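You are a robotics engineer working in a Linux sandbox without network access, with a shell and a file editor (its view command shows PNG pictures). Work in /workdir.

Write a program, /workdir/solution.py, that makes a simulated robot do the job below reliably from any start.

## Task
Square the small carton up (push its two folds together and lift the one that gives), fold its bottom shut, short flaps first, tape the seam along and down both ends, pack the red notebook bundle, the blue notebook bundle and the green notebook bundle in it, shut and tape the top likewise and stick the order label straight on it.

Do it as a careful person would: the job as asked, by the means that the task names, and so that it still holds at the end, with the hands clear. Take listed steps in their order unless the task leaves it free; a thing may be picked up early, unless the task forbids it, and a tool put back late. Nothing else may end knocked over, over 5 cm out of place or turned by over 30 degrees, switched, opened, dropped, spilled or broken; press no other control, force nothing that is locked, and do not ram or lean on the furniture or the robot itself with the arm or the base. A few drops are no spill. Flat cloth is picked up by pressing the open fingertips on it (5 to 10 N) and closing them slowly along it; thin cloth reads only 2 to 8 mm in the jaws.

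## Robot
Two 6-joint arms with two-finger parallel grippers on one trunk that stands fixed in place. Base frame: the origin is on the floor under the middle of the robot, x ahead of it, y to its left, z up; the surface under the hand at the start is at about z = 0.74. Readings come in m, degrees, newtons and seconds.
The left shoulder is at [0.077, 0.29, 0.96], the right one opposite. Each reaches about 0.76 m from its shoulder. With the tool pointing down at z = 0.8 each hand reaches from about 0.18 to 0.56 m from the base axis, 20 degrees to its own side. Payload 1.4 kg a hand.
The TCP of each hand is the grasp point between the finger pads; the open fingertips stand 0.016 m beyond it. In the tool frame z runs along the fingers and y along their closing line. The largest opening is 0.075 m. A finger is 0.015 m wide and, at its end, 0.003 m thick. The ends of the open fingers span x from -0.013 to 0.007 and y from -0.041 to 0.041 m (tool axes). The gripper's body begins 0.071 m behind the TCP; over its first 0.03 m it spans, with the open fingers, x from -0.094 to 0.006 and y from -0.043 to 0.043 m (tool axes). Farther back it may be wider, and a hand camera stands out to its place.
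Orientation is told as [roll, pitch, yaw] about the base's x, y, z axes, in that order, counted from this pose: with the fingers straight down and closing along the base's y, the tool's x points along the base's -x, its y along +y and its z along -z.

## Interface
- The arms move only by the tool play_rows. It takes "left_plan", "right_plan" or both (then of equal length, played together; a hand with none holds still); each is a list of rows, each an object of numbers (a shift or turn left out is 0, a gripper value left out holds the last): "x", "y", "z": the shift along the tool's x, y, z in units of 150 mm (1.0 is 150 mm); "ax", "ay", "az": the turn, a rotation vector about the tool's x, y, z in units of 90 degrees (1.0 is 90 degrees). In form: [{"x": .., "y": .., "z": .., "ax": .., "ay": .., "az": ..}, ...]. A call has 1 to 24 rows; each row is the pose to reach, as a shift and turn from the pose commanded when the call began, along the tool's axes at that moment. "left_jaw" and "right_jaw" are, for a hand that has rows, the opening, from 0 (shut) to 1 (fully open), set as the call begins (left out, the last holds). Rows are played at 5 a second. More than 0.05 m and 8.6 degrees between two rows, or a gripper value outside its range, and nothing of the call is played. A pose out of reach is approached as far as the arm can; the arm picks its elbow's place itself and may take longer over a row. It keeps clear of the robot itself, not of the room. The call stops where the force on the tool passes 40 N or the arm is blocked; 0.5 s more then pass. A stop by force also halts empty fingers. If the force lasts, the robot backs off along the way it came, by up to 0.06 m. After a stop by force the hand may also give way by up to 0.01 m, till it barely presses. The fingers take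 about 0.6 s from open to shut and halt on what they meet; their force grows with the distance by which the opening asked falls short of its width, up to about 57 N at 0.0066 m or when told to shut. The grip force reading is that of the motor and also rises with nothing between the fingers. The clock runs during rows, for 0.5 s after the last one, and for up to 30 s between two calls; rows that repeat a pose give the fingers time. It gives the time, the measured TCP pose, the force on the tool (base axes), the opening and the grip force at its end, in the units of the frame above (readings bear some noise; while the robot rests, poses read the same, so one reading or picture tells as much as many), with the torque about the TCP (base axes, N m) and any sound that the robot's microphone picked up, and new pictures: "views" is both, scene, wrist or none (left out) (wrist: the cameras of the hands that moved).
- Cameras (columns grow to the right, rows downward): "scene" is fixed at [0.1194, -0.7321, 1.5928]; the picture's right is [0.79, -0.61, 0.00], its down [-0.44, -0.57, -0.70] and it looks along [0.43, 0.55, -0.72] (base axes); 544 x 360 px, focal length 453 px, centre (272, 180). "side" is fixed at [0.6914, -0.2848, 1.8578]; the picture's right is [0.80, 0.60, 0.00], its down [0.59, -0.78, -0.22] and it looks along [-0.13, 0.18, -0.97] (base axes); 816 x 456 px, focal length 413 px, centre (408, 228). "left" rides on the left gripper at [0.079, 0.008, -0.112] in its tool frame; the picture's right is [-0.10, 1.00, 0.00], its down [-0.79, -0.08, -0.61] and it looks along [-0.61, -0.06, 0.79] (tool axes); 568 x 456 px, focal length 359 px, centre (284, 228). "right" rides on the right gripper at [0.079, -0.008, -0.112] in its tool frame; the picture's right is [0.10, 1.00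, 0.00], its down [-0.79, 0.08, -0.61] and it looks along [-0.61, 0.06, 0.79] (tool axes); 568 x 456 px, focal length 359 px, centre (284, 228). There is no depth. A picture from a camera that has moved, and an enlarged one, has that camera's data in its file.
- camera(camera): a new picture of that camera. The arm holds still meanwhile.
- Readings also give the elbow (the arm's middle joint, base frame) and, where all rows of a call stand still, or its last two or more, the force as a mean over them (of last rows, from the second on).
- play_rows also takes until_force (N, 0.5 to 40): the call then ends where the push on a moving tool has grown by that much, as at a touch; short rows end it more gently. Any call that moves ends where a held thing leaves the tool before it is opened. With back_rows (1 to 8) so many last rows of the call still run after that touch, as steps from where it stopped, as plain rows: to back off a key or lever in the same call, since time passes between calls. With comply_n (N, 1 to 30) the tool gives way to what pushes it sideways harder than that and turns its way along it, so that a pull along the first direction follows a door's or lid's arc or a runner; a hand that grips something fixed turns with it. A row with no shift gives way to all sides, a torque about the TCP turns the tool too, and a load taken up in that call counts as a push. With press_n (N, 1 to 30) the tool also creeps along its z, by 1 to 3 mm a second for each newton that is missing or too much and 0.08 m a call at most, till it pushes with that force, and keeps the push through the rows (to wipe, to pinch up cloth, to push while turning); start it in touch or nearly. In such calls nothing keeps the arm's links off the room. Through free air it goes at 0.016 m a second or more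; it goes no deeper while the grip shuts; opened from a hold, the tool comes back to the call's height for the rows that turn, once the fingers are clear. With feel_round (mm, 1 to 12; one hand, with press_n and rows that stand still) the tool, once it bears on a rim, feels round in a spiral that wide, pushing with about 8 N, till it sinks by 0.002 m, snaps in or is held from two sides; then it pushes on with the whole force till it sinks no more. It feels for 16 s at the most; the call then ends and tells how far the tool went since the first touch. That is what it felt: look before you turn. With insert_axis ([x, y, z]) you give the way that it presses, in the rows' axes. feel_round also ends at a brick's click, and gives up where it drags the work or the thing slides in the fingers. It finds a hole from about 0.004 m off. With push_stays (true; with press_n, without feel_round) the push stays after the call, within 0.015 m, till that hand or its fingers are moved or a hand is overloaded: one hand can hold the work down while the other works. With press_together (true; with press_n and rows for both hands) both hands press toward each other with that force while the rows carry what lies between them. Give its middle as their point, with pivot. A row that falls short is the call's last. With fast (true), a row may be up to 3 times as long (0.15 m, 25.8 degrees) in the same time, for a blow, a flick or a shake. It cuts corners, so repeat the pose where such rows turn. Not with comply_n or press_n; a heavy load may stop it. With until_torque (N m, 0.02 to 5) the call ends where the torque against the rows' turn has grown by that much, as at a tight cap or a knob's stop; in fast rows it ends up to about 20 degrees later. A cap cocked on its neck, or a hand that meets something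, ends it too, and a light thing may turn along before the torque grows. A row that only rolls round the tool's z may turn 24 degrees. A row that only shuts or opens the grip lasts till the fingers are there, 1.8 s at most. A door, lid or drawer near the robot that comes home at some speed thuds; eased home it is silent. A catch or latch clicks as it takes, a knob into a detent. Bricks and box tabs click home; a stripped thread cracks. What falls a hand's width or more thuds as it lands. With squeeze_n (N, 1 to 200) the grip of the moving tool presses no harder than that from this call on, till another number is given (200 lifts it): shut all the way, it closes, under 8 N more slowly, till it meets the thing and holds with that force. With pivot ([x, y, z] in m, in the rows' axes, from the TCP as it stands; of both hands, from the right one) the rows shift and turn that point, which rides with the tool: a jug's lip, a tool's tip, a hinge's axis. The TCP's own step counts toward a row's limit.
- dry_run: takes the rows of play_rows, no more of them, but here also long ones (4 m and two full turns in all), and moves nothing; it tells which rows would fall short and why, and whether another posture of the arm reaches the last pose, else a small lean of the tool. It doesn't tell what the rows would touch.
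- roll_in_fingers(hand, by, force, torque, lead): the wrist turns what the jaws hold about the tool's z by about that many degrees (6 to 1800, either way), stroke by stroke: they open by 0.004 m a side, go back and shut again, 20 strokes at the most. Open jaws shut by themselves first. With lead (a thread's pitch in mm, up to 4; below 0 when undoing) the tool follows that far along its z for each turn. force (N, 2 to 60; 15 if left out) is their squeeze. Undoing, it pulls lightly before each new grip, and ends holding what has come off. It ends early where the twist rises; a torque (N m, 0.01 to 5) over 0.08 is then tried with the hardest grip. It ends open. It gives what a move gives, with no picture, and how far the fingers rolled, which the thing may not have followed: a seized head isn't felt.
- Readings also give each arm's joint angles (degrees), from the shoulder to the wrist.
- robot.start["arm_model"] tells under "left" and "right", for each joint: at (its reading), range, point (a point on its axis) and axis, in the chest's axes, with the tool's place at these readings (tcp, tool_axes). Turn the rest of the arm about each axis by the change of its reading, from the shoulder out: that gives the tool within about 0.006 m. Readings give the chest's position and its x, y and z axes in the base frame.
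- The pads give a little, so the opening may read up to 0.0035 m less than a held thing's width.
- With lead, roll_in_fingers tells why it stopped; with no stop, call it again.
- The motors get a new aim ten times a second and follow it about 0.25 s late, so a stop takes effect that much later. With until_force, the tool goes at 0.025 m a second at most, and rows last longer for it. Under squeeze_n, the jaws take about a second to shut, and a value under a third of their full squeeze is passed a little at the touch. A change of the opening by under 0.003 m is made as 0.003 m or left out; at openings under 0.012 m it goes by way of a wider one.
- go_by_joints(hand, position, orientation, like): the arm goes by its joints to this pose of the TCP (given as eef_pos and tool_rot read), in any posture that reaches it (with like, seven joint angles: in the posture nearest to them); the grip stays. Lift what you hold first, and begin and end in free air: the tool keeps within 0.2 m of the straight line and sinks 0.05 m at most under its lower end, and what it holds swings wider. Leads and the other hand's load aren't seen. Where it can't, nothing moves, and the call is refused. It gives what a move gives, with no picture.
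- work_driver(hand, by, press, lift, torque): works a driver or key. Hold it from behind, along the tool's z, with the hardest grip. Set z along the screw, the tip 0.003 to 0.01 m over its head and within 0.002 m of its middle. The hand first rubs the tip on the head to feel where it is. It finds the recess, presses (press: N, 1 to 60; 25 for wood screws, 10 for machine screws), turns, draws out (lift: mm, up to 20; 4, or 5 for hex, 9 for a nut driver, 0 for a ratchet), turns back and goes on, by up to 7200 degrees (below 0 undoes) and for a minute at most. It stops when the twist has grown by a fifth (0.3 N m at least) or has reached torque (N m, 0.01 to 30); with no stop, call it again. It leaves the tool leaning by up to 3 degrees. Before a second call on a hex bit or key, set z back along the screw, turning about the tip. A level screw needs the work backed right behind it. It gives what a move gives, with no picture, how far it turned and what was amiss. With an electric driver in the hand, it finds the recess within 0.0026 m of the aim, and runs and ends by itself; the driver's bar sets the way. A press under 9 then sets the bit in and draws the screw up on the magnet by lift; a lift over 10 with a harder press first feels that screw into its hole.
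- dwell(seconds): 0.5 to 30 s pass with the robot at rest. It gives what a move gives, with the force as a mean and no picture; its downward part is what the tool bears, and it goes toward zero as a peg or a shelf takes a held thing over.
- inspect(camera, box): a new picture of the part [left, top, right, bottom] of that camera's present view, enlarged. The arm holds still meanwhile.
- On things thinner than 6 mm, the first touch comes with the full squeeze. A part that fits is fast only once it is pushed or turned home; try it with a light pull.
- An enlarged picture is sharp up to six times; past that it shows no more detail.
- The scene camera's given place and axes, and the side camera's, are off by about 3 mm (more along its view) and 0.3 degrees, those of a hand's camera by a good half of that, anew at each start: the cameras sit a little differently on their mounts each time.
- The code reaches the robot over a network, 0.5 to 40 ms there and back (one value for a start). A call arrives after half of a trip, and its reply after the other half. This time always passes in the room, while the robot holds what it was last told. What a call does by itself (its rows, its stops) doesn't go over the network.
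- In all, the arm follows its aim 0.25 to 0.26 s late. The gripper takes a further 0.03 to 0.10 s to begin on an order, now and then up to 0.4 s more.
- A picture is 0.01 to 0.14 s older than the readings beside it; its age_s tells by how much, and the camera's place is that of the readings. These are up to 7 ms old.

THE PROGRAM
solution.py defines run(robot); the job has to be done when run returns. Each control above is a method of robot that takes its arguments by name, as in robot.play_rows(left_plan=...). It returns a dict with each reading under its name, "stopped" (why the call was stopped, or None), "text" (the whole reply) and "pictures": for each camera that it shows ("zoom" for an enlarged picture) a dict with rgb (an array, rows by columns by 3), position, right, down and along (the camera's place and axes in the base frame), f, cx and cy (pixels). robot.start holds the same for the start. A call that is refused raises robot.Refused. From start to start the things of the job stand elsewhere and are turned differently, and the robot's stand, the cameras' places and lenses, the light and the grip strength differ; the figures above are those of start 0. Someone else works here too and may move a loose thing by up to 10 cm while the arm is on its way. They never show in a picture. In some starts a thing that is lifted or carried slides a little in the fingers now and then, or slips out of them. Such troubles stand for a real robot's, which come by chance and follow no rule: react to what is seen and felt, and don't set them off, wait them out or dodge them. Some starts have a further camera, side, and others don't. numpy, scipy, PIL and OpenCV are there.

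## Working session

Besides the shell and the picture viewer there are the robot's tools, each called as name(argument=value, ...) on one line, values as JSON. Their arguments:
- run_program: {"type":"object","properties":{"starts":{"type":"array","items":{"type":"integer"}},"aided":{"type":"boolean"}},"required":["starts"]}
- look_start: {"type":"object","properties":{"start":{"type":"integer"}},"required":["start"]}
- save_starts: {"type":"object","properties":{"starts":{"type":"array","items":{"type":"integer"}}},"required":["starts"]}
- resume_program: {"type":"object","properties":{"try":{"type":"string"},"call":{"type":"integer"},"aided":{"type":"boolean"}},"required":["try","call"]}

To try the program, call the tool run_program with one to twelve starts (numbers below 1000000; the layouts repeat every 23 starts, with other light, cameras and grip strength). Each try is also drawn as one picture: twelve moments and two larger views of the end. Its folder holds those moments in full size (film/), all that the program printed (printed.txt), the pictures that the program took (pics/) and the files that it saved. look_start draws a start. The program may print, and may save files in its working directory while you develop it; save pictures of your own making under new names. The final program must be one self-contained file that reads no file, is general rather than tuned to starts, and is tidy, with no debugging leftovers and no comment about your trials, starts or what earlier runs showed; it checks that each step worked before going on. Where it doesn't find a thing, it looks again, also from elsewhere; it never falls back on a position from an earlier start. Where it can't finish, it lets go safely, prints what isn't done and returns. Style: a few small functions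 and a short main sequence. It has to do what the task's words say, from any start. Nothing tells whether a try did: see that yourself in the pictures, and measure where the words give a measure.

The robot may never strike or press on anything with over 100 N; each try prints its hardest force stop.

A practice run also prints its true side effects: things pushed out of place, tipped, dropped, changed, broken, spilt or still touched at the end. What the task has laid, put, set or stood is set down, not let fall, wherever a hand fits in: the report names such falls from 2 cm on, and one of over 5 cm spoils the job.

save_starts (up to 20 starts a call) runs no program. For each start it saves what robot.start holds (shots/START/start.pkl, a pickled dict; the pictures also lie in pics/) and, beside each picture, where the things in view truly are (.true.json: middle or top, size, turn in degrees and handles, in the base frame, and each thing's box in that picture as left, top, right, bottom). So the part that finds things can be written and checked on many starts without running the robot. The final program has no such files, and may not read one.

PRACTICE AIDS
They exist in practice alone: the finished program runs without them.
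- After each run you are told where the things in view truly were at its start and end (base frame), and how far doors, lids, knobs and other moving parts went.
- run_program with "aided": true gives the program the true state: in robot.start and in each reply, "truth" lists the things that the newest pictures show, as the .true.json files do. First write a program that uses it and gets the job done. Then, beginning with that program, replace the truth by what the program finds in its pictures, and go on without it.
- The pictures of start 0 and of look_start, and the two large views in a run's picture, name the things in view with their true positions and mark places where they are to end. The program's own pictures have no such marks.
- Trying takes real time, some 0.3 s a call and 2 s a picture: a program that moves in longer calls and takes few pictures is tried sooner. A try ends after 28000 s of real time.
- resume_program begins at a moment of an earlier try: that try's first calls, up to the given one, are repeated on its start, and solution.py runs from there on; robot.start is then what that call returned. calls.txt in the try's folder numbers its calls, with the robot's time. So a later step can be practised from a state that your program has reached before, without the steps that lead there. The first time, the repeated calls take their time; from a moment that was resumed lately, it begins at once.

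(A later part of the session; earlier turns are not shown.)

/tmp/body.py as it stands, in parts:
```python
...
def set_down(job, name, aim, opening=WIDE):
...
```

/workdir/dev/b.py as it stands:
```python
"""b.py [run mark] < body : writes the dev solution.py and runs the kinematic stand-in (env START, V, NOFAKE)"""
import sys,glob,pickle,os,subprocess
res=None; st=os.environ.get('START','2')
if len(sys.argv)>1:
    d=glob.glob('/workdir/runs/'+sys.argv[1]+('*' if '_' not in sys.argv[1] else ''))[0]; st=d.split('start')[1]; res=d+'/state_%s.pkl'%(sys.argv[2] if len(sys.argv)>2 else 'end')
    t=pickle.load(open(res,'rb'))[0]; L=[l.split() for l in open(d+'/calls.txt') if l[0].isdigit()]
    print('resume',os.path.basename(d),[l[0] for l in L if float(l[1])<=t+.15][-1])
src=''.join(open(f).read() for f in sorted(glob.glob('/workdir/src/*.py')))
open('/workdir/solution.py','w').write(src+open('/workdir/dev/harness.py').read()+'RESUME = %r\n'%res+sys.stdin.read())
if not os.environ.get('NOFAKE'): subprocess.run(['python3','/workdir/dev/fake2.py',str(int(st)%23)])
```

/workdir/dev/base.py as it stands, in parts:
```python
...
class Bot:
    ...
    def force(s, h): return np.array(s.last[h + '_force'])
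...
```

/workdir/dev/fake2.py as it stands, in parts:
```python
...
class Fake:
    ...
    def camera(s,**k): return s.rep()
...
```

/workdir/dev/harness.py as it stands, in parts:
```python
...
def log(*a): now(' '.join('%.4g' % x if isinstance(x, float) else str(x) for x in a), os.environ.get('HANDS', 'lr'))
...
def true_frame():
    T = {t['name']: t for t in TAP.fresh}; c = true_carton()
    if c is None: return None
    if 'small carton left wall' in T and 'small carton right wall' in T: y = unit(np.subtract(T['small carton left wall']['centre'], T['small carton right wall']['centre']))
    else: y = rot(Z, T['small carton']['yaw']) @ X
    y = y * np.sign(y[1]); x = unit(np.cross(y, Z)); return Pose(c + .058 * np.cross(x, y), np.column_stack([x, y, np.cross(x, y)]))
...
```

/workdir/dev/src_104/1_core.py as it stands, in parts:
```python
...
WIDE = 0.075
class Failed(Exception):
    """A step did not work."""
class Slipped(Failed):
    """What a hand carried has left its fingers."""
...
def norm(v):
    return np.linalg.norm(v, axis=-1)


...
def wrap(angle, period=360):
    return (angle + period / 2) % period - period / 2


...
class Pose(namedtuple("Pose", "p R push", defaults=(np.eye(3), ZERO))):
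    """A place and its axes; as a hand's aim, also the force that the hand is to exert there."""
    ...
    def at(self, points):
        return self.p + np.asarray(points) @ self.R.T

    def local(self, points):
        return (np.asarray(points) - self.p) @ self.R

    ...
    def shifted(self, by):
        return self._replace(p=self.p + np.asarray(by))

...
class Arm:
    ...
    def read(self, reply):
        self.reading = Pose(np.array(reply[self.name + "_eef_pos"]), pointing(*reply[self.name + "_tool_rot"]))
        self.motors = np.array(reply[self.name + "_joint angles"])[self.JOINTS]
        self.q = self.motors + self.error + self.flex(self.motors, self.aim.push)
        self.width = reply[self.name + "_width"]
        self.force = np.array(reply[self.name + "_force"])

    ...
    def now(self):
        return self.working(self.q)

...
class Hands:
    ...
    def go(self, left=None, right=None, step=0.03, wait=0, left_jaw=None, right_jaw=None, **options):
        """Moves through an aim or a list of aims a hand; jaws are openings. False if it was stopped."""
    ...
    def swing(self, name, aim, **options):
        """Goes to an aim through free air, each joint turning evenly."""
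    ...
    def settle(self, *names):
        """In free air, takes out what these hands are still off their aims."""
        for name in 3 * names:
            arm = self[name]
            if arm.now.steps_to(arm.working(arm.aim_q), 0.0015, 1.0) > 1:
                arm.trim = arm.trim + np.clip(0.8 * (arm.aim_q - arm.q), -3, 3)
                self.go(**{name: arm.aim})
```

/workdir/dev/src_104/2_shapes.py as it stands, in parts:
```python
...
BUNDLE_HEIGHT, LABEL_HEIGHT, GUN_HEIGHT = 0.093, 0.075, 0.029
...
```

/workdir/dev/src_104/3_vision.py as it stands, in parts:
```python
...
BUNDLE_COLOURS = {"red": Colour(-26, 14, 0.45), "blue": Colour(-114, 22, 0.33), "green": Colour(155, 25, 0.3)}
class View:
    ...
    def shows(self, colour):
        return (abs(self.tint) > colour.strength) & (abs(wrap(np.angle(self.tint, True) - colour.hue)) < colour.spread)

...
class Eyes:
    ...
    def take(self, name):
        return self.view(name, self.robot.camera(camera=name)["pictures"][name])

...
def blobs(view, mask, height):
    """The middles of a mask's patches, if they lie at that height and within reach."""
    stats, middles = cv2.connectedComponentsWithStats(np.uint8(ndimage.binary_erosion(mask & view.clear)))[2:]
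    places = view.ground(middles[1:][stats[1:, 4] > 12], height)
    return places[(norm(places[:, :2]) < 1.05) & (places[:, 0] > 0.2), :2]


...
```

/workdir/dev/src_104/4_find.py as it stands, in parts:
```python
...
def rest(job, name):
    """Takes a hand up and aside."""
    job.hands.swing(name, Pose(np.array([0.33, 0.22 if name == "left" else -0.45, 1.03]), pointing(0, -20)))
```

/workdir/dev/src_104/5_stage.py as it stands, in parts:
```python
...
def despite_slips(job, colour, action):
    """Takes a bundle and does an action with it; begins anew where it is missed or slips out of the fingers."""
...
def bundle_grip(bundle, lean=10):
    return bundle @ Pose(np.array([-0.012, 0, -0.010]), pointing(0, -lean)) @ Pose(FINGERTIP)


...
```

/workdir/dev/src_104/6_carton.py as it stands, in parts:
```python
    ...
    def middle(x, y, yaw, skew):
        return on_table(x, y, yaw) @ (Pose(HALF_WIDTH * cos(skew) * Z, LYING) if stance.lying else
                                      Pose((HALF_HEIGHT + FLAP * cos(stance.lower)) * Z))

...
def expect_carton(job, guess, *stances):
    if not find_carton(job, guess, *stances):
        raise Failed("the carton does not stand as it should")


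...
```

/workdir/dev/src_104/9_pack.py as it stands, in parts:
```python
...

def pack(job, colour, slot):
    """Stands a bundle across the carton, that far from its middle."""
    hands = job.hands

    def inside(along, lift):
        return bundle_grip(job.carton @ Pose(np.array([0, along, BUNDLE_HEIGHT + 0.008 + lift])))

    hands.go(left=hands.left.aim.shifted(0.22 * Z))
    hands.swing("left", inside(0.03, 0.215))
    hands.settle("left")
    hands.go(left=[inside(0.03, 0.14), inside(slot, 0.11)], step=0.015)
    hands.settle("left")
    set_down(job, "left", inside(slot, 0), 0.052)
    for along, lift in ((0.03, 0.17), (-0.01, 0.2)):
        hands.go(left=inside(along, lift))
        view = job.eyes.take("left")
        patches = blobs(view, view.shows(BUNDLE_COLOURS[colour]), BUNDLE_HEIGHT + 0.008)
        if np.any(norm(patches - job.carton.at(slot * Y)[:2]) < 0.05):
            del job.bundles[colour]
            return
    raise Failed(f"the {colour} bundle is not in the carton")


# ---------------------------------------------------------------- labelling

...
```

run_program(starts=[406,429,452,475], aided=true)

```text
start 406: the program ran to its end; ended at 698 s after 491 calls; force stops 0; side effects: none; picture: runs/105_start406/film.png
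truly, at the start (base frame, m): small carton middle [0.435, -0.195, 0.742], turned -90.0 degrees; notebook bundle middle [0.399, -0.031, 0.786], turned 77.0 degrees; small carton inside top [0.385, -0.195, 0.823], turned -90.0 degrees; notebook bundle middle [0.405, 0.082, 0.786], turned -90.0 degrees; notebook bundle middle [0.377, 0.184, 0.786], turned 104.0 degrees; order label middle [0.59, 0.05, 0.815], turned -90.0 degrees; small carton left bottom flap middle [0.343, -0.165, 0.748], turned to 0.0 degrees (shut 90.0, open 0.0); small carton front bottom flap middle [0.339, -0.195, 0.742], turned to 0.0 degrees (shut 90.0, open 0.0); small carton left wall middle [0.435, -0.165, 0.748], turned to 2.0 degrees (shut 90.0, open 0.0); small carton back bottom flap middle [0.339, -0.355, 0.751], turned to 0.0 degrees (shut 90.0, open 0.0); small carton left top flap middle [0.527, -0.165, 0.748], turned to 0.0 degrees (shut 90.0, open 0.0); small carton front top flap middle [0.531, -0.195, 0.742], turned to 0.0 degrees (shut 90.0, open 0.0); small carton back wall middle [0.435, -0.355, 0.751], turned to 178.0 degrees (shut 90.0, open 0.0); small carton right bottom flap middle [0.342, -0.385, 0.745], turned to -0.0 degrees (shut 90.0, open 0.0); small carton right wall middle [0.435, -0.385, 0.745], turned to 2.0 degrees (shut 90.0, open 0.0); small carton back top flap middle [0.531, -0.355, 0.751], turned to 0.0 degrees (shut 90.0, open 0.0)
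truly, at the end (base frame, m): small carton middle [0.454, -0.024, 0.797], turned -91.0 degrees; notebook bundle middle [0.37, -0.081, 0.794], turned 89.0 degrees; notebook bundle middle [0.367, -0.027, 0.79], turned -89.0 degrees; notebook bundle middle [0.367, 0.027, 0.794], turned 89.0 degrees; order label middle [0.59, 0.05, 0.815], turned -90.0 degrees; small carton left top flap middle [0.373, 0.086, 0.89], turned to 0.6 degrees (shut 90.0, open 0.0); small carton back top flap middle [0.29, -0.028, 0.894], turned to -0.3 degrees (shut 90.0, open 0.0); small carton right top flap middle [0.371, -0.139, 0.89], turned to -1.4 degrees (shut 90.0, open 0.0); small carton front top flap middle [0.453, -0.024, 0.894], turned to 1.1 degrees (shut 90.0, open 0.0); small carton left wall middle [0.373, 0.086, 0.797], turned to 87.8 degrees (shut 90.0, open 0.0); small carton back wall middle [0.29, -0.028, 0.797], turned to 92.2 degrees (shut 90.0, open 0.0); small carton right wall middle [0.371, -0.138, 0.797], turned to 87.8 degrees (shut 90.0, open 0.0); small carton left bottom flap middle [0.374, 0.045, 0.746], turned to 89.8 degrees (shut 90.0, open 0.0); small carton back bottom flap middle [0.331, -0.028, 0.742], turned to 90.1 degrees (shut 90.0, open 0.0); small carton front bottom flap middle [0.413, -0.023, 0.742], turned to 90.1 degrees (shut 90.0, open 0.0); small carton right bottom flap middle [0.37, -0.097, 0.746], turned to 89.8 degrees (shut 90.0, open 0.0)
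truly, parts that move: small carton left bottom flap turns from 90 (shut) to 0 (open) degrees: 0 at the start, 0 to 116.5 on the way, 89.8 at the end; small carton front bottom flap turns from 90 (shut) to 0 (open) degrees: 0 at the start, 0 to 90.3 on the way, 90.1 at the end; small carton left wall turns from 90 (shut) to 0 (open) degrees: 2 at the start, 2 to 135 on the way, 87.8 at the end; small carton back bottom flap turns from 90 (shut) to 0 (open) degrees: 0 at the start, 0 to 90.3 on the way, 90.1 at the end; small carton left top flap turns from 90 (shut) to 0 (open) degrees: 0 at the start, 0 to 1.9 on the way, 0.6 at the end; small carton front top flap turns from 90 (shut) to 0 (open) degrees: 0 at the start, -0.2 to 3 on the way, 1.1 at the end; small carton back wall turns from 90 (shut) to 0 (open) degrees: 178 at the start, 45 to 178 on the way, 92.2 at the end; small carton right bottom flap turns from 90 (shut) to 0 (open) degrees: -0 at the start, -0.1 to 116 on the way, 89.8 at the end

start 429: the program ran to its end; ended at 705 s after 498 calls; force stops 0; side effects: none; picture: runs/105_start429/film.png
truly, at the start (base frame, m): notebook bundle middle [0.399, -0.031, 0.786], turned 77.0 degrees; small carton inside top [0.385, -0.195, 0.823], turned -90.0 degrees; notebook bundle middle [0.405, 0.082, 0.786], turned -90.0 degrees; notebook bundle middle [0.377, 0.184, 0.786], turned 104.0 degrees; order label middle [0.59, 0.05, 0.815], turned -90.0 degrees; small carton left bottom flap middle [0.343, -0.165, 0.748], turned to 0.0 degrees (shut 90.0, open 0.0); small carton front bottom flap middle [0.339, -0.195, 0.742], turned to 0.0 degrees (shut 90.0, open 0.0); small carton left wall middle [0.435, -0.165, 0.748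], turned to 2.0 degrees (shut 90.0, open 0.0); small carton back bottom flap middle [0.339, -0.355, 0.751], turned to 0.0 degrees (shut 90.0, open 0.0); small carton back wall middle [0.435, -0.355, 0.751], turned to 178.0 degrees (shut 90.0, open 0.0); small carton left top flap middle [0.527, -0.165, 0.748], turned to 0.0 degrees (shut 90.0, open 0.0); small carton front top flap middle [0.531, -0.195, 0.742], turned to 0.0 degrees (shut 90.0, open 0.0); label feeder middle [0.616, 0.05, 0.777], turned -90.0 degrees; small carton back top flap middle [0.531, -0.355, 0.751], turned to 0.0 degrees (shut 90.0, open 0.0)
truly, at the end (base frame, m): small carton middle [0.455, -0.027, 0.797], turned -91.0 degrees; notebook bundle middle [0.37, -0.077, 0.793], turned 88.0 degrees; notebook bundle middle [0.37, -0.026, 0.79], turned -88.0 degrees; notebook bundle middle [0.37, 0.029, 0.794], turned 88.0 degrees; order label middle [0.59, 0.05, 0.815], turned -90.0 degrees; small carton left top flap middle [0.375, 0.083, 0.89], turned to 0.5 degrees (shut 90.0, open 0.0); small carton back top flap middle [0.292, -0.03, 0.894], turned to -0.0 degrees (shut 90.0, open 0.0); small carton right top flap middle [0.371, -0.139, 0.89], turned to 0.9 degrees (shut 90.0, open 0.0); small carton front top flap middle [0.454, -0.027, 0.894], turned to 1.2 degrees (shut 90.0, open 0.0); small carton left wall middle [0.375, 0.084, 0.797], turned to 87.8 degrees (shut 90.0, open 0.0); small carton back wall middle [0.292, -0.03, 0.797], turned to 92.2 degrees (shut 90.0, open 0.0); small carton right wall middle [0.371, -0.14, 0.797], turned to 87.8 degrees (shut 90.0, open 0.0); small carton left bottom flap middle [0.376, 0.043, 0.746], turned to 89.8 degrees (shut 90.0, open 0.0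); small carton back bottom flap middle [0.332, -0.03, 0.742], turned to 90.1 degrees (shut 90.0, open 0.0); small carton right bottom flap middle [0.371, -0.099, 0.746], turned to 89.8 degrees (shut 90.0, open 0.0); small carton front bottom flap middle [0.415, -0.026, 0.742], turned to 90.1 degrees (shut 90.0, open 0.0)
truly, parts that move: small carton left bottom flap turns from 90 (shut) to 0 (open) degrees: 0 at the start, 0 to 115 on the way, 89.8 at the end; small carton front bottom flap turns from 90 (shut) to 0 (open) degrees: 0 at the start, 0 to 90.3 on the way, 90.1 at the end; small carton left wall turns from 90 (shut) to 0 (open) degrees: 2 at the start, 2 to 135 on the way, 87.8 at the end; small carton back bottom flap turns from 90 (shut) to 0 (open) degrees: 0 at the start, 0 to 90.3 on the way, 90.1 at the end; small carton back wall turns from 90 (shut) to 0 (open) degrees: 178 at the start, 45 to 178 on the way, 92.2 at the end; small carton left top flap turns from 90 (shut) to 0 (open) degrees: 0 at the start, 0 to 1.9 on the way, 0.5 at the end; small carton front top flap turns from 90 (shut) to 0 (open) degrees: 0 at the start, -0.5 to 2.5 on the way, 1.2 at the end; small carton back top flap turns from 90 (shut) to 0 (open) degrees: 0 at the start, -5.6 to 1.5 on the way, -0 at the end

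start 452: the program ran to its end; ended at 733 s after 518 calls; force stops 0; side effects: none; picture: runs/105_start452/film.png
truly, at the start (base frame, m): small carton middle [0.435, -0.195, 0.742], turned -90.0 degrees; notebook bundle middle [0.399, -0.031, 0.786], turned 77.0 degrees; small carton inside top [0.385, -0.195, 0.823], turned -90.0 degrees; notebook bundle middle [0.405, 0.082, 0.786], turned -90.0 degrees; notebook bundle middle [0.377, 0.184, 0.786], turned 104.0 degrees; order label middle [0.59, 0.05, 0.815], turned -90.0 degrees; small carton left bottom flap middle [0.343, -0.165, 0.748], turned to 0.0 degrees (shut 90.0, open 0.0); small carton front bottom flap middle [0.339, -0.195, 0.742], turned to 0.0 degrees (shut 90.0, open 0.0); small carton left wall middle [0.435, -0.165, 0.748], turned to 2.0 degrees (shut 90.0, open 0.0); small carton back bottom flap middle [0.339, -0.355, 0.751], turned to 0.0 degrees (shut 90.0, open 0.0); small carton left top flap middle [0.527, -0.165, 0.748], turned to 0.0 degrees (shut 90.0, open 0.0); small carton front top flap middle [0.531, -0.195, 0.742], turned to 0.0 degrees (shut 90.0, open 0.0); small carton back wall middle [0.435, -0.355, 0.751], turned to 178.0 degrees (shut 90.0, open 0.0); small carton back top flap middle [0.531, -0.355, 0.751], turned to 0.0 degrees (shut 90.0, open 0.0); label feeder middle [0.616, 0.05, 0.777], turned -90.0 degrees
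truly, at the end (base frame, m): small carton middle [0.458, -0.025, 0.797], turned -91.0 degrees; notebook bundle middle [0.374, -0.083, 0.794], turned 88.0 degrees; notebook bundle middle [0.371, -0.027, 0.79], turned -89.0 degrees; notebook bundle middle [0.375, 0.025, 0.794], turned 89.0 degrees; order label middle [0.59, 0.05, 0.815], turned -90.0 degrees; small carton left top flap middle [0.378, 0.084, 0.89], turned to 1.1 degrees (shut 90.0, open 0.0); small carton back top flap middle [0.295, -0.029, 0.894], turned to 0.0 degrees (shut 90.0, open 0.0); small carton right top flap middle [0.375, -0.14, 0.89], turned to -1.4 degrees (shut 90.0, open 0.0); small carton front top flap middle [0.458, -0.025, 0.894], turned to 1.2 degrees (shut 90.0, open 0.0); small carton left wall middle [0.378, 0.085, 0.797], turned to 87.8 degrees (shut 90.0, open 0.0); small carton back wall middle [0.295, -0.029, 0.797], turned to 92.2 degrees (shut 90.0, open 0.0); small carton right wall middle [0.375, -0.139, 0.797], turned to 87.8 degrees (shut 90.0, open 0.0); small carton left bottom flap middle [0.379, 0.044, 0.746], turned to 89.8 degrees (shut 90.0, open 0.0); small carton back bottom flap middle [0.336, -0.029, 0.742], turned to 90.1 degrees (shut 90.0, open 0.0); small carton front bottom flap middle [0.418, -0.025, 0.742], turned to 90.1 degrees (shut 90.0, open 0.0); small carton right bottom flap middle [0.374, -0.098, 0.746], turned to 89.8 degrees (shut 90.0, open 0.0)
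truly, parts that move: small carton left bottom flap turns from 90 (shut) to 0 (open) degrees: 0 at the start, 0 to 115.5 on the way, 89.8 at the end; small carton front bottom flap turns from 90 (shut) to 0 (open) degrees: 0 at the start, 0 to 90.3 on the way, 90.1 at the end; small carton left wall turns from 90 (shut) to 0 (open) degrees: 2 at the start, 2 to 135 on the way, 87.8 at the end; small carton back bottom flap turns from 90 (shut) to 0 (open) degrees: 0 at the start, 0 to 90.3 on the way, 90.1 at the end; small carton left top flap turns from 90 (shut) to 0 (open) degrees: 0 at the start, 0 to 1.9 on the way, 1.1 at the end; small carton front top flap turns from 90 (shut) to 0 (open) degrees: 0 at the start, -0.6 to 3.1 on the way, 1.2 at the end; small carton back wall turns from 90 (shut) to 0 (open) degrees: 178 at the start, 45 to 178 on the way, 92.2 at the end; small carton back top flap turns from 90 (shut) to 0 (open) degrees: 0 at the start, -6.3 to 4.9 on the way, 0 at the end

start 475: the program ran to its end; ended at 714 s after 503 calls; force stops 0; side effects: none; picture: runs/105_start475/film.png
truly, at the start (base frame, m): small carton middle [0.435, -0.195, 0.742], turned -90.0 degrees; notebook bundle middle [0.399, -0.031, 0.786], turned 77.0 degrees; small carton inside top [0.385, -0.195, 0.823], turned -90.0 degrees; notebook bundle middle [0.405, 0.082, 0.786], turned -90.0 degrees; notebook bundle middle [0.377, 0.184, 0.786], turned 104.0 degrees; order label middle [0.59, 0.05, 0.815], turned -90.0 degrees; small carton left bottom flap middle [0.343, -0.165, 0.748], turned to 0.0 degrees (shut 90.0, open 0.0); small carton front bottom flap middle [0.339, -0.195, 0.742], turned to 0.0 degrees (shut 90.0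, open 0.0); small carton left wall middle [0.435, -0.165, 0.748], turned to 2.0 degrees (shut 90.0, open 0.0); small carton back bottom flap middle [0.339, -0.355, 0.751], turned to 0.0 degrees (shut 90.0, open 0.0); small carton right bottom flap middle [0.342, -0.385, 0.745], turned to -0.0 degrees (shut 90.0, open 0.0); small carton back wall middle [0.435, -0.355, 0.751], turned to 178.0 degrees (shut 90.0, open 0.0); small carton left top flap middle [0.527, -0.165, 0.748], turned to 0.0 degrees (shut 90.0, open 0.0); small carton front top flap middle [0.531, -0.195, 0.742], turned to 0.0 degrees (shut 90.0, open 0.0); small carton right wall middle [0.435, -0.385, 0.745], turned to 2.0 degrees (shut 90.0, open 0.0); small carton back top flap middle [0.531, -0.355, 0.751], turned to 0.0 degrees (shut 90.0, open 0.0)
truly, at the end (base frame, m): small carton middle [0.449, -0.033, 0.797], turned -92.0 degrees; notebook bundle middle [0.37, -0.089, 0.794], turned 89.0 degrees; notebook bundle middle [0.368, -0.033, 0.79], turned -89.0 degrees; notebook bundle middle [0.37, 0.018, 0.794], turned 89.0 degrees; order label middle [0.59, 0.05, 0.815], turned -90.0 degrees; small carton left top flap middle [0.37, 0.079, 0.89], turned to -0.6 degrees (shut 90.0, open 0.0); small carton back top flap middle [0.286, -0.034, 0.894], turned to 0.1 degrees (shut 90.0, open 0.0); small carton right top flap middle [0.364, -0.146, 0.89], turned to -0.7 degrees (shut 90.0, open 0.0); small carton front top flap middle [0.448, -0.033, 0.894], turned to 1.2 degrees (shut 90.0, open 0.0); small carton left wall middle [0.37, 0.078, 0.797], turned to 87.8 degrees (shut 90.0, open 0.0); small carton back wall middle [0.285, -0.034, 0.797], turned to 92.2 degrees (shut 90.0, open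 0.0); small carton right wall middle [0.364, -0.145, 0.797], turned to 87.8 degrees (shut 90.0, open 0.0); small carton left bottom flap middle [0.371, 0.038, 0.746], turned to 89.8 degrees (shut 90.0, open 0.0); small carton back bottom flap middle [0.326, -0.036, 0.742], turned to 90.1 degrees (shut 90.0, open 0.0); small carton front bottom flap middle [0.408, -0.032, 0.742], turned to 90.1 degrees (shut 90.0, open 0.0); small carton right bottom flap middle [0.364, -0.105, 0.746], turned to 89.8 degrees (shut 90.0, open 0.0)
truly, parts that move: small carton left bottom flap turns from 90 (shut) to 0 (open) degrees: 0 at the start, 0 to 117 on the way, 89.8 at the end; small carton front bottom flap turns from 90 (shut) to 0 (open) degrees: 0 at the start, 0 to 90.3 on the way, 90.1 at the end; small carton left wall turns from 90 (shut) to 0 (open) degrees: 2 at the start, 2 to 135 on the way, 87.8 at the end; small carton back bottom flap turns from 90 (shut) to 0 (open) degrees: 0 at the start, 0 to 90.3 on the way, 90.1 at the end; small carton right bottom flap turns from 90 (shut) to 0 (open) degrees: -0 at the start, -0.1 to 116.7 on the way, 89.8 at the end; small carton back wall turns from 90 (shut) to 0 (open) degrees: 178 at the start, 45 to 178 on the way, 92.2 at the end; small carton left top flap turns from 90 (shut) to 0 (open) degrees: 0 at the start, -0.6 to 2.3 on the way, -0.6 at the end; small carton front top flap turns from 90 (shut) to 0 (open) degrees: 0 at the start, -0.3 to 2.6 on the way, 1.2 at the end
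```

```bash
cd /workdir; for d in runs/105_*; do echo $d; grep '^P ' $d/log.txt | cut -c1-260; done
```

```text
runs/105_start406
P low tip [ -9. -54.  95.] e [ 0. -2.  6.] w 0.0437 F [-2.  3. -2.] carton [  2.   7. 115.] [([4.0, -52.0, 70.0], 0, 1)]
P down tip [-12. -52.  79.] e [-2. -0.  4.] w 0.0437 F [ 7. -7.  6.] carton [  2.   7. 115.] [([1.0, -48.0, 54.0], 0, 1)]
P out tip [ -7. -56. 197.] e [ 3. -4.  2.] w 0.0516 F [ 4. -4.  2.] carton [  2.   7. 115.] [([1.0, -48.0, 54.0], 0, 0)]
P low tip [-13.   5.  91.] e [-4.  3.  2.] w 0.0434 F [ 2. -2. -0.] carton [  2.   7. 115.] [([1.0, -48.0, 54.0], 0, 0), ([-4.0, 7.0, 64.0], 0, 1)]
P down tip [-12.   3.  77.] e [-2.  1.  2.] w 0.0434 F [ 1. -2.  3.] carton [  2.   7. 115.] [([1.0, -48.0, 54.0], 0, 0), ([-2.0, 6.0, 50.0], 0, 1)]
P out tip [ -9.   4. 195.] e [ 0.  2. -1.] w 0.0516 F [-0.  1. -1.] carton [  2.   7. 115.] [([1.0, -48.0, 54.0], 0, 0), ([-3.0, 6.0, 50.0], 0, 0)]
P low tip [-10.  56.  95.] e [-0. -0.  6.] w 0.0434 F [ 1. -1. -1.] carton [  2.   7. 115.] [([1.0, -48.0, 54.0], 0, 0), ([-3.0, 6.0, 50.0], 0, 0), ([-0.0, 58.0, 70.0], 0, 0)]
P down tip [-11.  58.  80.] e [-2.  2.  4.] w 0.0434 F [-2.  0.  4.] carton [  2.   7. 115.] [([1.0, -48.0, 54.0], 0, 0), ([-3.0, 6.0, 50.0], 0, 0), ([-3.0, 60.0, 55.0], 0, 1)]
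P out tip [-10.  59. 193.] e [-0.  3. -2.] w 0.0516 F [-1.  1. -3.] carton [  2.   7. 115.] [([1.0, -48.0, 54.0], 0, 0), ([-3.0, 6.0, 50.0], 2, 0), ([-3.0, 60.0, 54.0], 0, 0)]
runs/105_start429
P low tip [ -9. -54.  82.] e [ 1. -2. -7.] w 0.0437 F [ 6. -8. -2.] carton [  2.   2. 115.] [([3.0, -52.0, 56.0], -2, 1)]
P down tip [-12. -51.  79.] e [-2.  1.  4.] w 0.0437 F [ 0. -3.  4.] carton [  2.   2. 115.] [([-1.0, -48.0, 54.0], -1, 1)]
P out tip [-10. -52. 197.] e [-0. -0.  2.] w 0.0515 F [-6.  8. -4.] carton [  2.   2. 115.] [([-0.0, -47.0, 54.0], -1, 0)]
P low tip [-14.   5.  99.] e [-4.  4.  9.] w 0.0434 F [ 2. -3.  0.] carton [  2.   2. 115.] [([-0.0, -47.0, 54.0], -1, 0), ([-1.0, 7.0, 75.0], 0, 1)]
P down tip [-14.   4.  74.] e [-4.  2. -1.] w 0.0434 F [-2.  3.  2.] carton [  2.   2. 115.] [([-0.0, -47.0, 54.0], -1, 0), ([-0.0, 7.0, 50.0], 0, 1)]
P out tip [-11.   3. 196.] e [-1.  1.  1.] w 0.0515 F [-3.  6. -2.] carton [  2.   2. 115.] [([-0.0, -47.0, 54.0], -1, 0), ([-0.0, 8.0, 50.0], -1, 0)]
P low tip [-10.  55.  95.] e [-1. -1.  6.] w 0.0437 F [-0.  0.  0.] carton [  2.   2. 115.] [([-0.0, -47.0, 54.0], -1, 0), ([-0.0, 8.0, 50.0], -1, 0), ([1.0, 57.0, 71.0], -1, 0)]
P down tip [-13.  56.  78.] e [-4.  0.  3.] w 0.0434 F [ 1. -1.  4.] carton [  2.   2. 115.] [([-0.0, -47.0, 53.0], -1, 0), ([-0.0, 8.0, 50.0], 0, 0), ([-3.0, 59.0, 54.0], -1, 1)]
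P out tip [-11.  59. 192.] e [-2.  3. -3.] w 0.0515 F [-0.  1. -2.] carton [  2.   2. 115.] [([-0.0, -47.0, 53.0], -1, 0), ([-1.0, 4.0, 50.0], 3, 0), ([-3.0, 59.0, 54.0], -1, 0)]
runs/105_start452
P low tip [-12. -51.  89.] e [-2.  1. -0.] w 0.0435 F [ 4. -6. -1.] carton [  4.   8. 115.] [([2.0, -48.0, 64.0], -1, 0)]
P down tip [-12. -53.  79.] e [-2. -1.  4.] w 0.0435 F [ 5. -6.  6.] carton [  4.   8. 115.] [([3.0, -49.0, 54.0], 0, 1)]
P out tip [ -7. -56. 203.] e [ 3. -4.  8.] w 0.0516 F [-6.  8. -4.] carton [  5.   8. 115.] [([3.0, -48.0, 54.0], -1, 0)]
P low tip [-11.   1.  90.] e [-1. -1.  1.] w 0.0435 F [-1. -1. -1.] carton [  5.   8. 115.] [([3.0, -48.0, 54.0], -1, 0), ([3.0, 5.0, 65.0], 1, 1)]
P down tip [-13.   3.  76.] e [-3.  1.  1.] w 0.0435 F [ 1. -1.  3.] carton [  5.   8. 115.] [([3.0, -48.0, 54.0], -1, 0), ([0.0, 8.0, 51.0], 0, 1)]
P out tip [ -9.   3. 194.] e [ 0.  1. -1.] w 0.0516 F [-4.  8. -3.] carton [  5.   8. 115.] [([3.0, -48.0, 54.0], -1, 0), ([0.0, 8.0, 50.0], 0, 0)]
P low tip [-9. 56. 96.] e [ 1. -0.  7.] w 0.0435 F [ 1. -1.  0.] carton [  5.   8. 115.] [([3.0, -48.0, 54.0], -1, 0), ([0.0, 8.0, 50.0], 0, 0), ([6.0, 57.0, 72.0], -1, 0)]
P down tip [-11.  58.  79.] e [-2.  2.  4.] w 0.0435 F [-0. -2.  4.] carton [  5.   8. 115.] [([3.0, -48.0, 54.0], -1, 0), ([0.0, 8.0, 50.0], 0, 0), ([2.0, 60.0, 54.0], 0, 1)]
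P out tip [-10.  58. 192.] e [-0.  2. -3.] w 0.0516 F [ 0.  0. -3.] carton [  5.   8. 115.] [([3.0, -48.0, 54.0], -1, 0), ([-1.0, 8.0, 50.0], 2, 0), ([2.0, 60.0, 54.0], 0, 0)]
runs/105_start475
P low tip [-10. -51.  95.] e [-0.  1.  5.] w 0.0434 F [-1.  2. -2.] carton [ -1.   7. 115.] [([3.0, -48.0, 68.0], 0, 1)]
P down tip [-11. -52.  80.] e [-1. -0.  5.] w 0.0434 F [ 3. -5.  6.] carton [ -1.   7. 115.] [([3.0, -48.0, 54.0], 0, 1)]
P out tip [ -8. -54. 199.] e [ 2. -2.  4.] w 0.0515 F [ 5. -6.  2.] carton [ -1.   7. 115.] [([3.0, -47.0, 54.0], 0, 0)]
P low tip [-13.   3.  89.] e [-3.  1.  0.] w 0.0434 F [ 0. -1.  1.] carton [ -1.   7. 115.] [([3.0, -47.0, 54.0], 0, 0), ([0.0, 7.0, 63.0], 1, 2)]
P down tip [-12.   2.  77.] e [-2.  0.  1.] w 0.0434 F [ 4. -3.  4.] carton [ -1.   7. 115.] [([3.0, -47.0, 54.0], 0, 0), ([0.0, 7.0, 51.0], 1, 2)]
P out tip [-10.   3. 193.] e [-0.  1. -3.] w 0.0515 F [ 1.  1. -0.] carton [ -1.   7. 115.] [([3.0, -48.0, 54.0], 0, 0), ([0.0, 8.0, 50.0], 1, 0)]
P low tip [-10.  56.  93.] e [-0.  0.  4.] w 0.0434 F [ 0. -1. -1.] carton [ -1.   7. 115.] [([3.0, -48.0, 54.0], 0, 0), ([0.0, 8.0, 50.0], 1, 0), ([2.0, 58.0, 68.0], 0, 0)]
P down tip [-11.  58.  79.] e [-2.  2.  4.] w 0.0434 F [ 0. -3.  4.] carton [ -1.   7. 115.] [([3.0, -48.0, 54.0], 0, 0), ([0.0, 8.0, 50.0], 1, 0), ([1.0, 60.0, 54.0], 0, 1)]
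P out tip [-11.  59. 192.] e [-1.  3. -3.] w 0.0515 F [-2.  4. -3.] carton [ -1.   7. 115.] [([3.0, -48.0, 54.0], 0, 0), ([0.0, 8.0, 50.0], 2, 0), ([1.0, 59.0, 54.0], 0, 0)]
```

```bash
cd /workdir && cat > solution.py <<'E'
def run(robot):
    s = robot.start
    print({k: s[k] for k in s if k.startswith('left_') and 'joint' not in k}, s.get('stopped'))
    r = robot.camera(camera='left')
    for t in r['truth']:
        if 'bundle' in t['name']: print(t['name'], t['centre'], t['yaw'], t['tilt'])
E
```

```text
(no output)
```

resume_program(try="104_start406", call=497, aided=true)

```text
start 406: the program ran to its end; ended at 725 s after 1 calls; force stops 0; side effects: bundle blue is still touched; bundle green is still touched; picture: runs/106_start406/film.png
truly, at the start (base frame, m): small carton middle [0.435, -0.195, 0.742], turned -90.0 degrees; notebook bundle middle [0.399, -0.031, 0.786], turned 77.0 degrees; small carton inside top [0.385, -0.195, 0.823], turned -90.0 degrees; notebook bundle middle [0.405, 0.082, 0.786], turned -90.0 degrees; notebook bundle middle [0.377, 0.184, 0.786], turned 104.0 degrees; order label middle [0.59, 0.05, 0.815], turned -90.0 degrees; small carton left bottom flap middle [0.343, -0.165, 0.748], turned to 0.0 degrees (shut 90.0, open 0.0); small carton front bottom flap middle [0.339, -0.195, 0.742], turned to 0.0 degrees (shut 90.0, open 0.0); small carton left wall middle [0.435, -0.165, 0.748], turned to 2.0 degrees (shut 90.0, open 0.0); small carton back bottom flap middle [0.339, -0.355, 0.751], turned to 0.0 degrees (shut 90.0, open 0.0); small carton left top flap middle [0.527, -0.165, 0.748], turned to 0.0 degrees (shut 90.0, open 0.0); small carton front top flap middle [0.531, -0.195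, 0.742], turned to 0.0 degrees (shut 90.0, open 0.0); small carton back wall middle [0.435, -0.355, 0.751], turned to 178.0 degrees (shut 90.0, open 0.0); small carton right bottom flap middle [0.342, -0.385, 0.745], turned to -0.0 degrees (shut 90.0, open 0.0); small carton right wall middle [0.435, -0.385, 0.745], turned to 2.0 degrees (shut 90.0, open 0.0); small carton back top flap middle [0.531, -0.355, 0.751], turned to 0.0 degrees (shut 90.0, open 0.0)
truly, at the end (base frame, m): small carton middle [0.456, -0.025, 0.797], turned -91.0 degrees; notebook bundle middle [0.373, -0.079, 0.793], turned 88.0 degrees; notebook bundle middle [0.372, -0.023, 0.79], turned -91.0 degrees; notebook bundle middle [0.378, 0.022, 0.818], turned 89.0 degrees; order label middle [0.59, 0.05, 0.815], turned -90.0 degrees; small carton left top flap middle [0.375, 0.084, 0.89], turned to 0.8 degrees (shut 90.0, open 0.0); small carton left wall middle [0.375, 0.085, 0.797], turned to 88.0 degrees (shut 90.0, open 0.0); small carton back top flap middle [0.292, -0.028, 0.894], turned to 0.2 degrees (shut 90.0, open 0.0); small carton back wall middle [0.292, -0.028, 0.797], turned to 92.0 degrees (shut 90.0, open 0.0); small carton left bottom flap middle [0.376, 0.044, 0.745], turned to 89.8 degrees (shut 90.0, open 0.0); small carton front top flap middle [0.455, -0.025, 0.894], turned to 1.3 degrees (shut 90.0, open 0.0); small carton back bottom flap middle [0.333, -0.029, 0.742], turned to 90.1 degrees (shut 90.0, open 0.0); small carton front bottom flap middle [0.415, -0.025, 0.742], turned to 90.1 degrees (shut 90.0, open 0.0); small carton right top flap middle [0.373, -0.139, 0.89], turned to -0.5 degrees (shut 90.0, open 0.0); small carton right wall middle [0.373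, -0.139, 0.797], turned to 88.0 degrees (shut 90.0, open 0.0); label feeder middle [0.616, 0.05, 0.777], turned -90.0 degrees
truly, parts that move: small carton left bottom flap turns from 90 (shut) to 0 (open) degrees: 0 at the start, 0 to 115.6 on the way, 89.8 at the end; small carton front bottom flap turns from 90 (shut) to 0 (open) degrees: 0 at the start, 0 to 90.3 on the way, 90.1 at the end; small carton left wall turns from 90 (shut) to 0 (open) degrees: 2 at the start, 2 to 135 on the way, 88 at the end; small carton back bottom flap turns from 90 (shut) to 0 (open) degrees: 0 at the start, 0 to 90.3 on the way, 90.1 at the end; small carton left top flap turns from 90 (shut) to 0 (open) degrees: 0 at the start, 0 to 2.5 on the way, 0.8 at the end; small carton front top flap turns from 90 (shut) to 0 (open) degrees: 0 at the start, -0.4 to 5.9 on the way, 1.3 at the end; small carton back wall turns from 90 (shut) to 0 (open) degrees: 178 at the start, 45 to 178 on the way, 92 at the end; small carton right bottom flap turns from 90 (shut) to 0 (open) degrees: -0 at the start, -0.1 to 115.9 on the way, 89.8 at the end
{'left_eef_pos': [0.3616, 0.0113, 0.8559], 'left_tool_rot': [-2.0, -14.1, -0.5], 'left_force': [2.2, -1.9, 13.2], 'left_wrist_torque': [0.05, 0.26, 0.03], 'left_width': 0.0434, 'left_grasp_force': 56.2, 'left_elbow': [0.1782, 0.1901, 1.1831]} None
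notebook bundle [0.373, -0.079, 0.793] 88.0 0
notebook bundle [0.372, -0.023, 0.79] -91.0 0
notebook bundle [0.378, 0.022, 0.818] 89.0 1
```

```bash
cd /workdir && python3 - <<'E'
p='src/9_pack.py'; s=open(p).read()
a=s.index('def pack(job, colour, slot):'); b=s.index('# ---------------------------------------------------------------- labelling')
s=s[:a]+'''def in_carton(job, along, lift):
    """The aim that holds a bundle across the carton, that far from its middle and that high over its floor."""
    return bundle_grip(job.carton @ Pose(np.array([0, along, BUNDLE_HEIGHT + 0.008 + lift])))


def lower_bundle(job, slot):
    """Sets the bundle down in its slot; keeps farther from the one before where a finger comes down on that."""
    hands, arm = job.hands, job.hands.left
    for along in slot + np.array([0, 0.004, 0.008]):
        for lift in (0.04, 0.012):
            hands.go(left=in_carton(job, along, lift))
            hands.settle("left")
        log('lowered', along, arm.now.p[2] - arm.aim.p[2])
        if arm.now.p[2] - arm.aim.p[2] < 0.006:
            break
        arm.trim = np.zeros(6)
    set_down(job, "left", in_carton(job, along, 0), 0.052)


def pack(job, colour, slot):
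    """Stands a bundle across the carton, that far from its middle."""
    hands = job.hands
    hands.go(left=hands.left.aim.shifted(0.22 * Z))
    hands.swing("left", in_carton(job, 0.03, 0.215))
    hands.settle("left")
    hands.go(left=[in_carton(job, 0.03, 0.14), in_carton(job, slot, 0.11)], step=0.015)
    hands.settle("left")
    lower_bundle(job, slot)
    for along, lift in ((0.03, 0.17), (-0.01, 0.2)):
        hands.go(left=in_carton(job, along, lift))
        view = job.eyes.take("left")
        patches = blobs(view, view.shows(BUNDLE_COLOURS[colour]), BUNDLE_HEIGHT + 0.008)
        if np.any(norm(patches - job.carton.at(slot * Y)[:2]) < 0.05):
            del job.bundles[colour]
            return
    raise Failed(f"the {colour} bundle is not in the carton")


'''+s[b:]
open(p,'w').write(s)
E
cat > /tmp/body2.py <<'E'
def seen(tag):
    TAP.camera(camera='left'); B=[t for t in TAP.fresh if 'bundle' in t['name']]; arm=JOB.hands.left
    F=true_frame()
    print(tag,'tip',(JOB.carton.local(arm.now.p)*1e3).round(),'e',((arm.now.p-arm.aim.p)*1e3).round(),'w %.4f'%arm.width,'F',arm.force.round(),'carton',F and (JOB.carton.local(F.p)*1e3).round(),[((JOB.carton.local(t['centre'])*1e3).round().tolist(),round(wrap(t['yaw']-JOB.carton.yaw-90,180)),t['tilt']) for t in B if norm(JOB.carton.local(t['centre'])[:2])<.11])
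_lg=let_go
def let_go(job,name,opening=WIDE):
    if opening==.052: seen('P down')
    _lg(job,name,opening)
def body(job):
    rest(job, "right")
    for colour, slot in zip(BUNDLE_COLOURS, (-0.052, -0.005, 0.046)):
        despite_slips(job, colour, partial(pack, slot=slot))
    expect_carton(job, job.carton)
E
NOFAKE=1 python3 dev/b.py 105_start406 7 < /tmp/body2.py
```

```text
resume 105_start406 394
```

resume_program(try="105_start406", call=394, aided=true)

```text
start 406: the program ran to its end; ended at 728 s after 128 calls; force stops 4, the hardest at 44 N; side effects: notebook bundle was let fall 5 cm into its place; picture: runs/107_start406/film.png
truly, at the start (base frame, m): small carton middle [0.435, -0.195, 0.742], turned -90.0 degrees; notebook bundle middle [0.399, -0.031, 0.786], turned 77.0 degrees; small carton inside top [0.385, -0.195, 0.823], turned -90.0 degrees; notebook bundle middle [0.405, 0.082, 0.786], turned -90.0 degrees; notebook bundle middle [0.377, 0.184, 0.786], turned 104.0 degrees; order label middle [0.59, 0.05, 0.815], turned -90.0 degrees; small carton left bottom flap middle [0.343, -0.165, 0.748], turned to 0.0 degrees (shut 90.0, open 0.0); small carton front bottom flap middle [0.339, -0.195, 0.742], turned to 0.0 degrees (shut 90.0, open 0.0); small carton left wall middle [0.435, -0.165, 0.748], turned to 2.0 degrees (shut 90.0, open 0.0); small carton back bottom flap middle [0.339, -0.355, 0.751], turned to 0.0 degrees (shut 90.0, open 0.0); small carton left top flap middle [0.527, -0.165, 0.748], turned to 0.0 degrees (shut 90.0, open 0.0); small carton front top flap middle [0.531, -0.195, 0.742], turned to 0.0 degrees (shut 90.0, open 0.0); small carton back wall middle [0.435, -0.355, 0.751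], turned to 178.0 degrees (shut 90.0, open 0.0); small carton right bottom flap middle [0.342, -0.385, 0.745], turned to -0.0 degrees (shut 90.0, open 0.0); small carton right wall middle [0.435, -0.385, 0.745], turned to 2.0 degrees (shut 90.0, open 0.0); small carton back top flap middle [0.531, -0.355, 0.751], turned to 0.0 degrees (shut 90.0, open 0.0)
truly, at the end (base frame, m): small carton middle [0.454, -0.023, 0.797], turned -91.0 degrees; notebook bundle middle [0.369, -0.08, 0.793], turned 89.0 degrees; notebook bundle middle [0.369, -0.027, 0.79], turned -89.0 degrees; notebook bundle middle [0.374, 0.019, 0.793], turned 90.0 degrees; order label middle [0.59, 0.05, 0.815], turned -90.0 degrees; small carton left top flap middle [0.373, 0.088, 0.89], turned to -0.6 degrees (shut 90.0, open 0.0); small carton back top flap middle [0.29, -0.026, 0.894], turned to -0.3 degrees (shut 90.0, open 0.0); small carton right top flap middle [0.37, -0.137, 0.89], turned to -1.4 degrees (shut 90.0, open 0.0); small carton front top flap middle [0.453, -0.023, 0.894], turned to 1.0 degrees (shut 90.0, open 0.0); small carton left wall middle [0.373, 0.087, 0.797], turned to 87.8 degrees (shut 90.0, open 0.0); small carton back wall middle [0.29, -0.026, 0.797], turned to 92.2 degrees (shut 90.0, open 0.0); small carton right wall middle [0.37, -0.136, 0.797], turned to 87.8 degrees (shut 90.0, open 0.0); small carton left bottom flap middle [0.374, 0.047, 0.745], turned to 89.7 degrees (shut 90.0, open 0.0); small carton back bottom flap middle [0.331, -0.027, 0.742], turned to 90.0 degrees (shut 90.0, open 0.0); small carton front bottom flap middle [0.413, -0.022, 0.742], turned to 90.0 degrees (shut 90.0, open 0.0); small carton right bottom flap middle [0.369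, -0.096, 0.745], turned to 89.7 degrees (shut 90.0, open 0.0)
truly, parts that move: small carton left bottom flap turns from 90 (shut) to 0 (open) degrees: 0 at the start, 0 to 116.5 on the way, 89.7 at the end; small carton front bottom flap turns from 90 (shut) to 0 (open) degrees: 0 at the start, 0 to 90.3 on the way, 90 at the end; small carton left wall turns from 90 (shut) to 0 (open) degrees: 2 at the start, 2 to 135 on the way, 87.8 at the end; small carton back bottom flap turns from 90 (shut) to 0 (open) degrees: 0 at the start, 0 to 90.3 on the way, 90 at the end; small carton left top flap turns from 90 (shut) to 0 (open) degrees: 0 at the start, -0.6 to 1.9 on the way, -0.6 at the end; small carton front top flap turns from 90 (shut) to 0 (open) degrees: 0 at the start, -0.3 to 3.4 on the way, 1 at the end; small carton back wall turns from 90 (shut) to 0 (open) degrees: 178 at the start, 45 to 178 on the way, 92.2 at the end; small carton right bottom flap turns from 90 (shut) to 0 (open) degrees: -0 at the start, -0.1 to 116 on the way, 89.7 at the end
```

```bash
cd /workdir; for d in runs/107_*; do echo $d; grep -E '^P |lowered|FAIL' $d/log.txt | cut -c1-260; done
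```

```text
runs/107_start406
lowered -0.052 -0.0007942 kbf=90 fbf=90 lbf=89 lw=87 rbf=89 [ 0.372 -0.026  0.797] (-1.0, 90) l [ 0.36  -0.084  0.828] e[ 0.  0. -1.] F[-5.  7. -4.] r [ 0.331 -0.452  1.029] e[ 1. -2. -1.] F[-2.  2. -2.]
P down tip [-13. -52.  80.] e [-3.  1.  5.] w 0.0434 F [ 6. -8.  5.] carton [  2.   7. 115.] [([1.0, -47.0, 54.0], 0, 1)]
lowered -0.005 0.01265 kbf=90 fbf=90 lw=87 rbf=89 [ 0.372 -0.026  0.797] (-1.0, 90) l [ 0.359 -0.039  0.842] e[-1. -1. 13.] F[-1.  1. 16.] r [ 0.331 -0.452  1.029] e[ 1. -2. -1.] F[-3.  2. -0.]
lowered -0.001 0.01243 kbf=90 fbf=90 lw=87 rbf=89 [ 0.372 -0.026  0.797] (-1.0, 90) l [ 0.361 -0.037  0.842] e[ 1. -4. 12.] F[-1.  1. 15.] r [ 0.331 -0.452  1.029] e[ 1. -2. -1.] F[-2.  2. -1.]
lowered 0.003 -0.003058 kbf=90 fbf=90 lbf=89 lw=87 rbf=89 [ 0.372 -0.026  0.797] (-1.0, 90) l [ 0.358 -0.027  0.826] e[-2.  3. -3.] F[-2.  2. -2.] r [ 0.331 -0.452  1.029] e[ 1. -2. -1.] F[-3.  2. -2.]
P down tip [-11.   6.  77.] e [-1.  3.  2.] w 0.0434 F [ 1. -3.  4.] carton [  2.   7. 115.] [([1.0, -48.0, 53.0], 0, 0), ([-1.0, 8.0, 50.0], 0, 1)]
lowered 0.046 0 kbf=90 fbf=90 lbf=89 lw=87 [ 0.372 -0.026  0.797] (-1.0, 90) l [0.359 0.016 0.902] e[0. 0. 0.] F[-0. -0.  3.] r [ 0.331 -0.451  1.03 ] e[0. 0. 0.] F[ 1. -0.  0.]
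P down tip [ -9.  48. 163.] e [0. 0. 0.] w 0.0434 F [ 2. -1.  6.] carton [  2.   7. 115.] [([1.0, -48.0, 53.0], 0, 0), ([0.0, 8.0, 50.0], 0, 0), ([2.0, 49.0, 141.0], 0, 3)]
```

```bash
cd /workdir && python3 - <<'E'
p='src/9_pack.py'; s=open(p).read()
a=s.index('def lower_bundle(job, slot):'); b=s.index('# ---------------------------------------------------------------- labelling')
s=s[:a]+'''def lower_bundle(job, along):
    """Lowers the bundle by stages till it is just over the floor. False if it or a finger comes down on something."""
    hands = job.hands
    for lift in (0.11, 0.074, 0.04, 0.012):
        aim = in_carton(job, along, lift)
        hands.go(left=aim, step=0.015)
        hands.settle("left")
        log('lowered', along, lift, hands.left.now.p[2] - aim.p[2])
        if hands.left.now.p[2] - aim.p[2] > 0.007:
            hands.left.trim = np.zeros(6)
            return False
    return True


def bundle_seen_in(job, colour, slot):
    for along, lift in ((0.03, 0.17), (-0.01, 0.2)):
        job.hands.go(left=in_carton(job, along, lift))
        view = job.eyes.take("left")
        patches = blobs(view, view.shows(BUNDLE_COLOURS[colour]), BUNDLE_HEIGHT + 0.008)
        if np.any(norm(patches - job.carton.at(slot * Y)[:2]) < 0.05):
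            return True
    return False


def pack(job, colour, slot):
    """Stands a bundle across the carton, that far from its middle or a little farther from the bundle before it."""
    hands = job.hands
    hands.go(left=hands.left.aim.shifted(0.22 * Z))
    hands.swing("left", in_carton(job, 0.03, 0.215))
    try:
        hands.settle("left")
        hands.go(left=in_carton(job, 0.03, 0.14), step=0.015)
        for along in (slot, slot + 0.005, slot + 0.01):
            if lower_bundle(job, along):
                break
        set_down(job, "left", in_carton(job, along, 0), 0.052)
    except Slipped:
        let_go(job, "left", 0.052)
    if not bundle_seen_in(job, colour, slot):
        raise Slipped(f"the {colour} bundle is not in the carton")
    del job.bundles[colour]


'''+s[b:]
open(p,'w').write(s)
E
NOFAKE=1 python3 dev/b.py 105_start406 7 < /tmp/body2.py
```

```text
resume 105_start406 394
```

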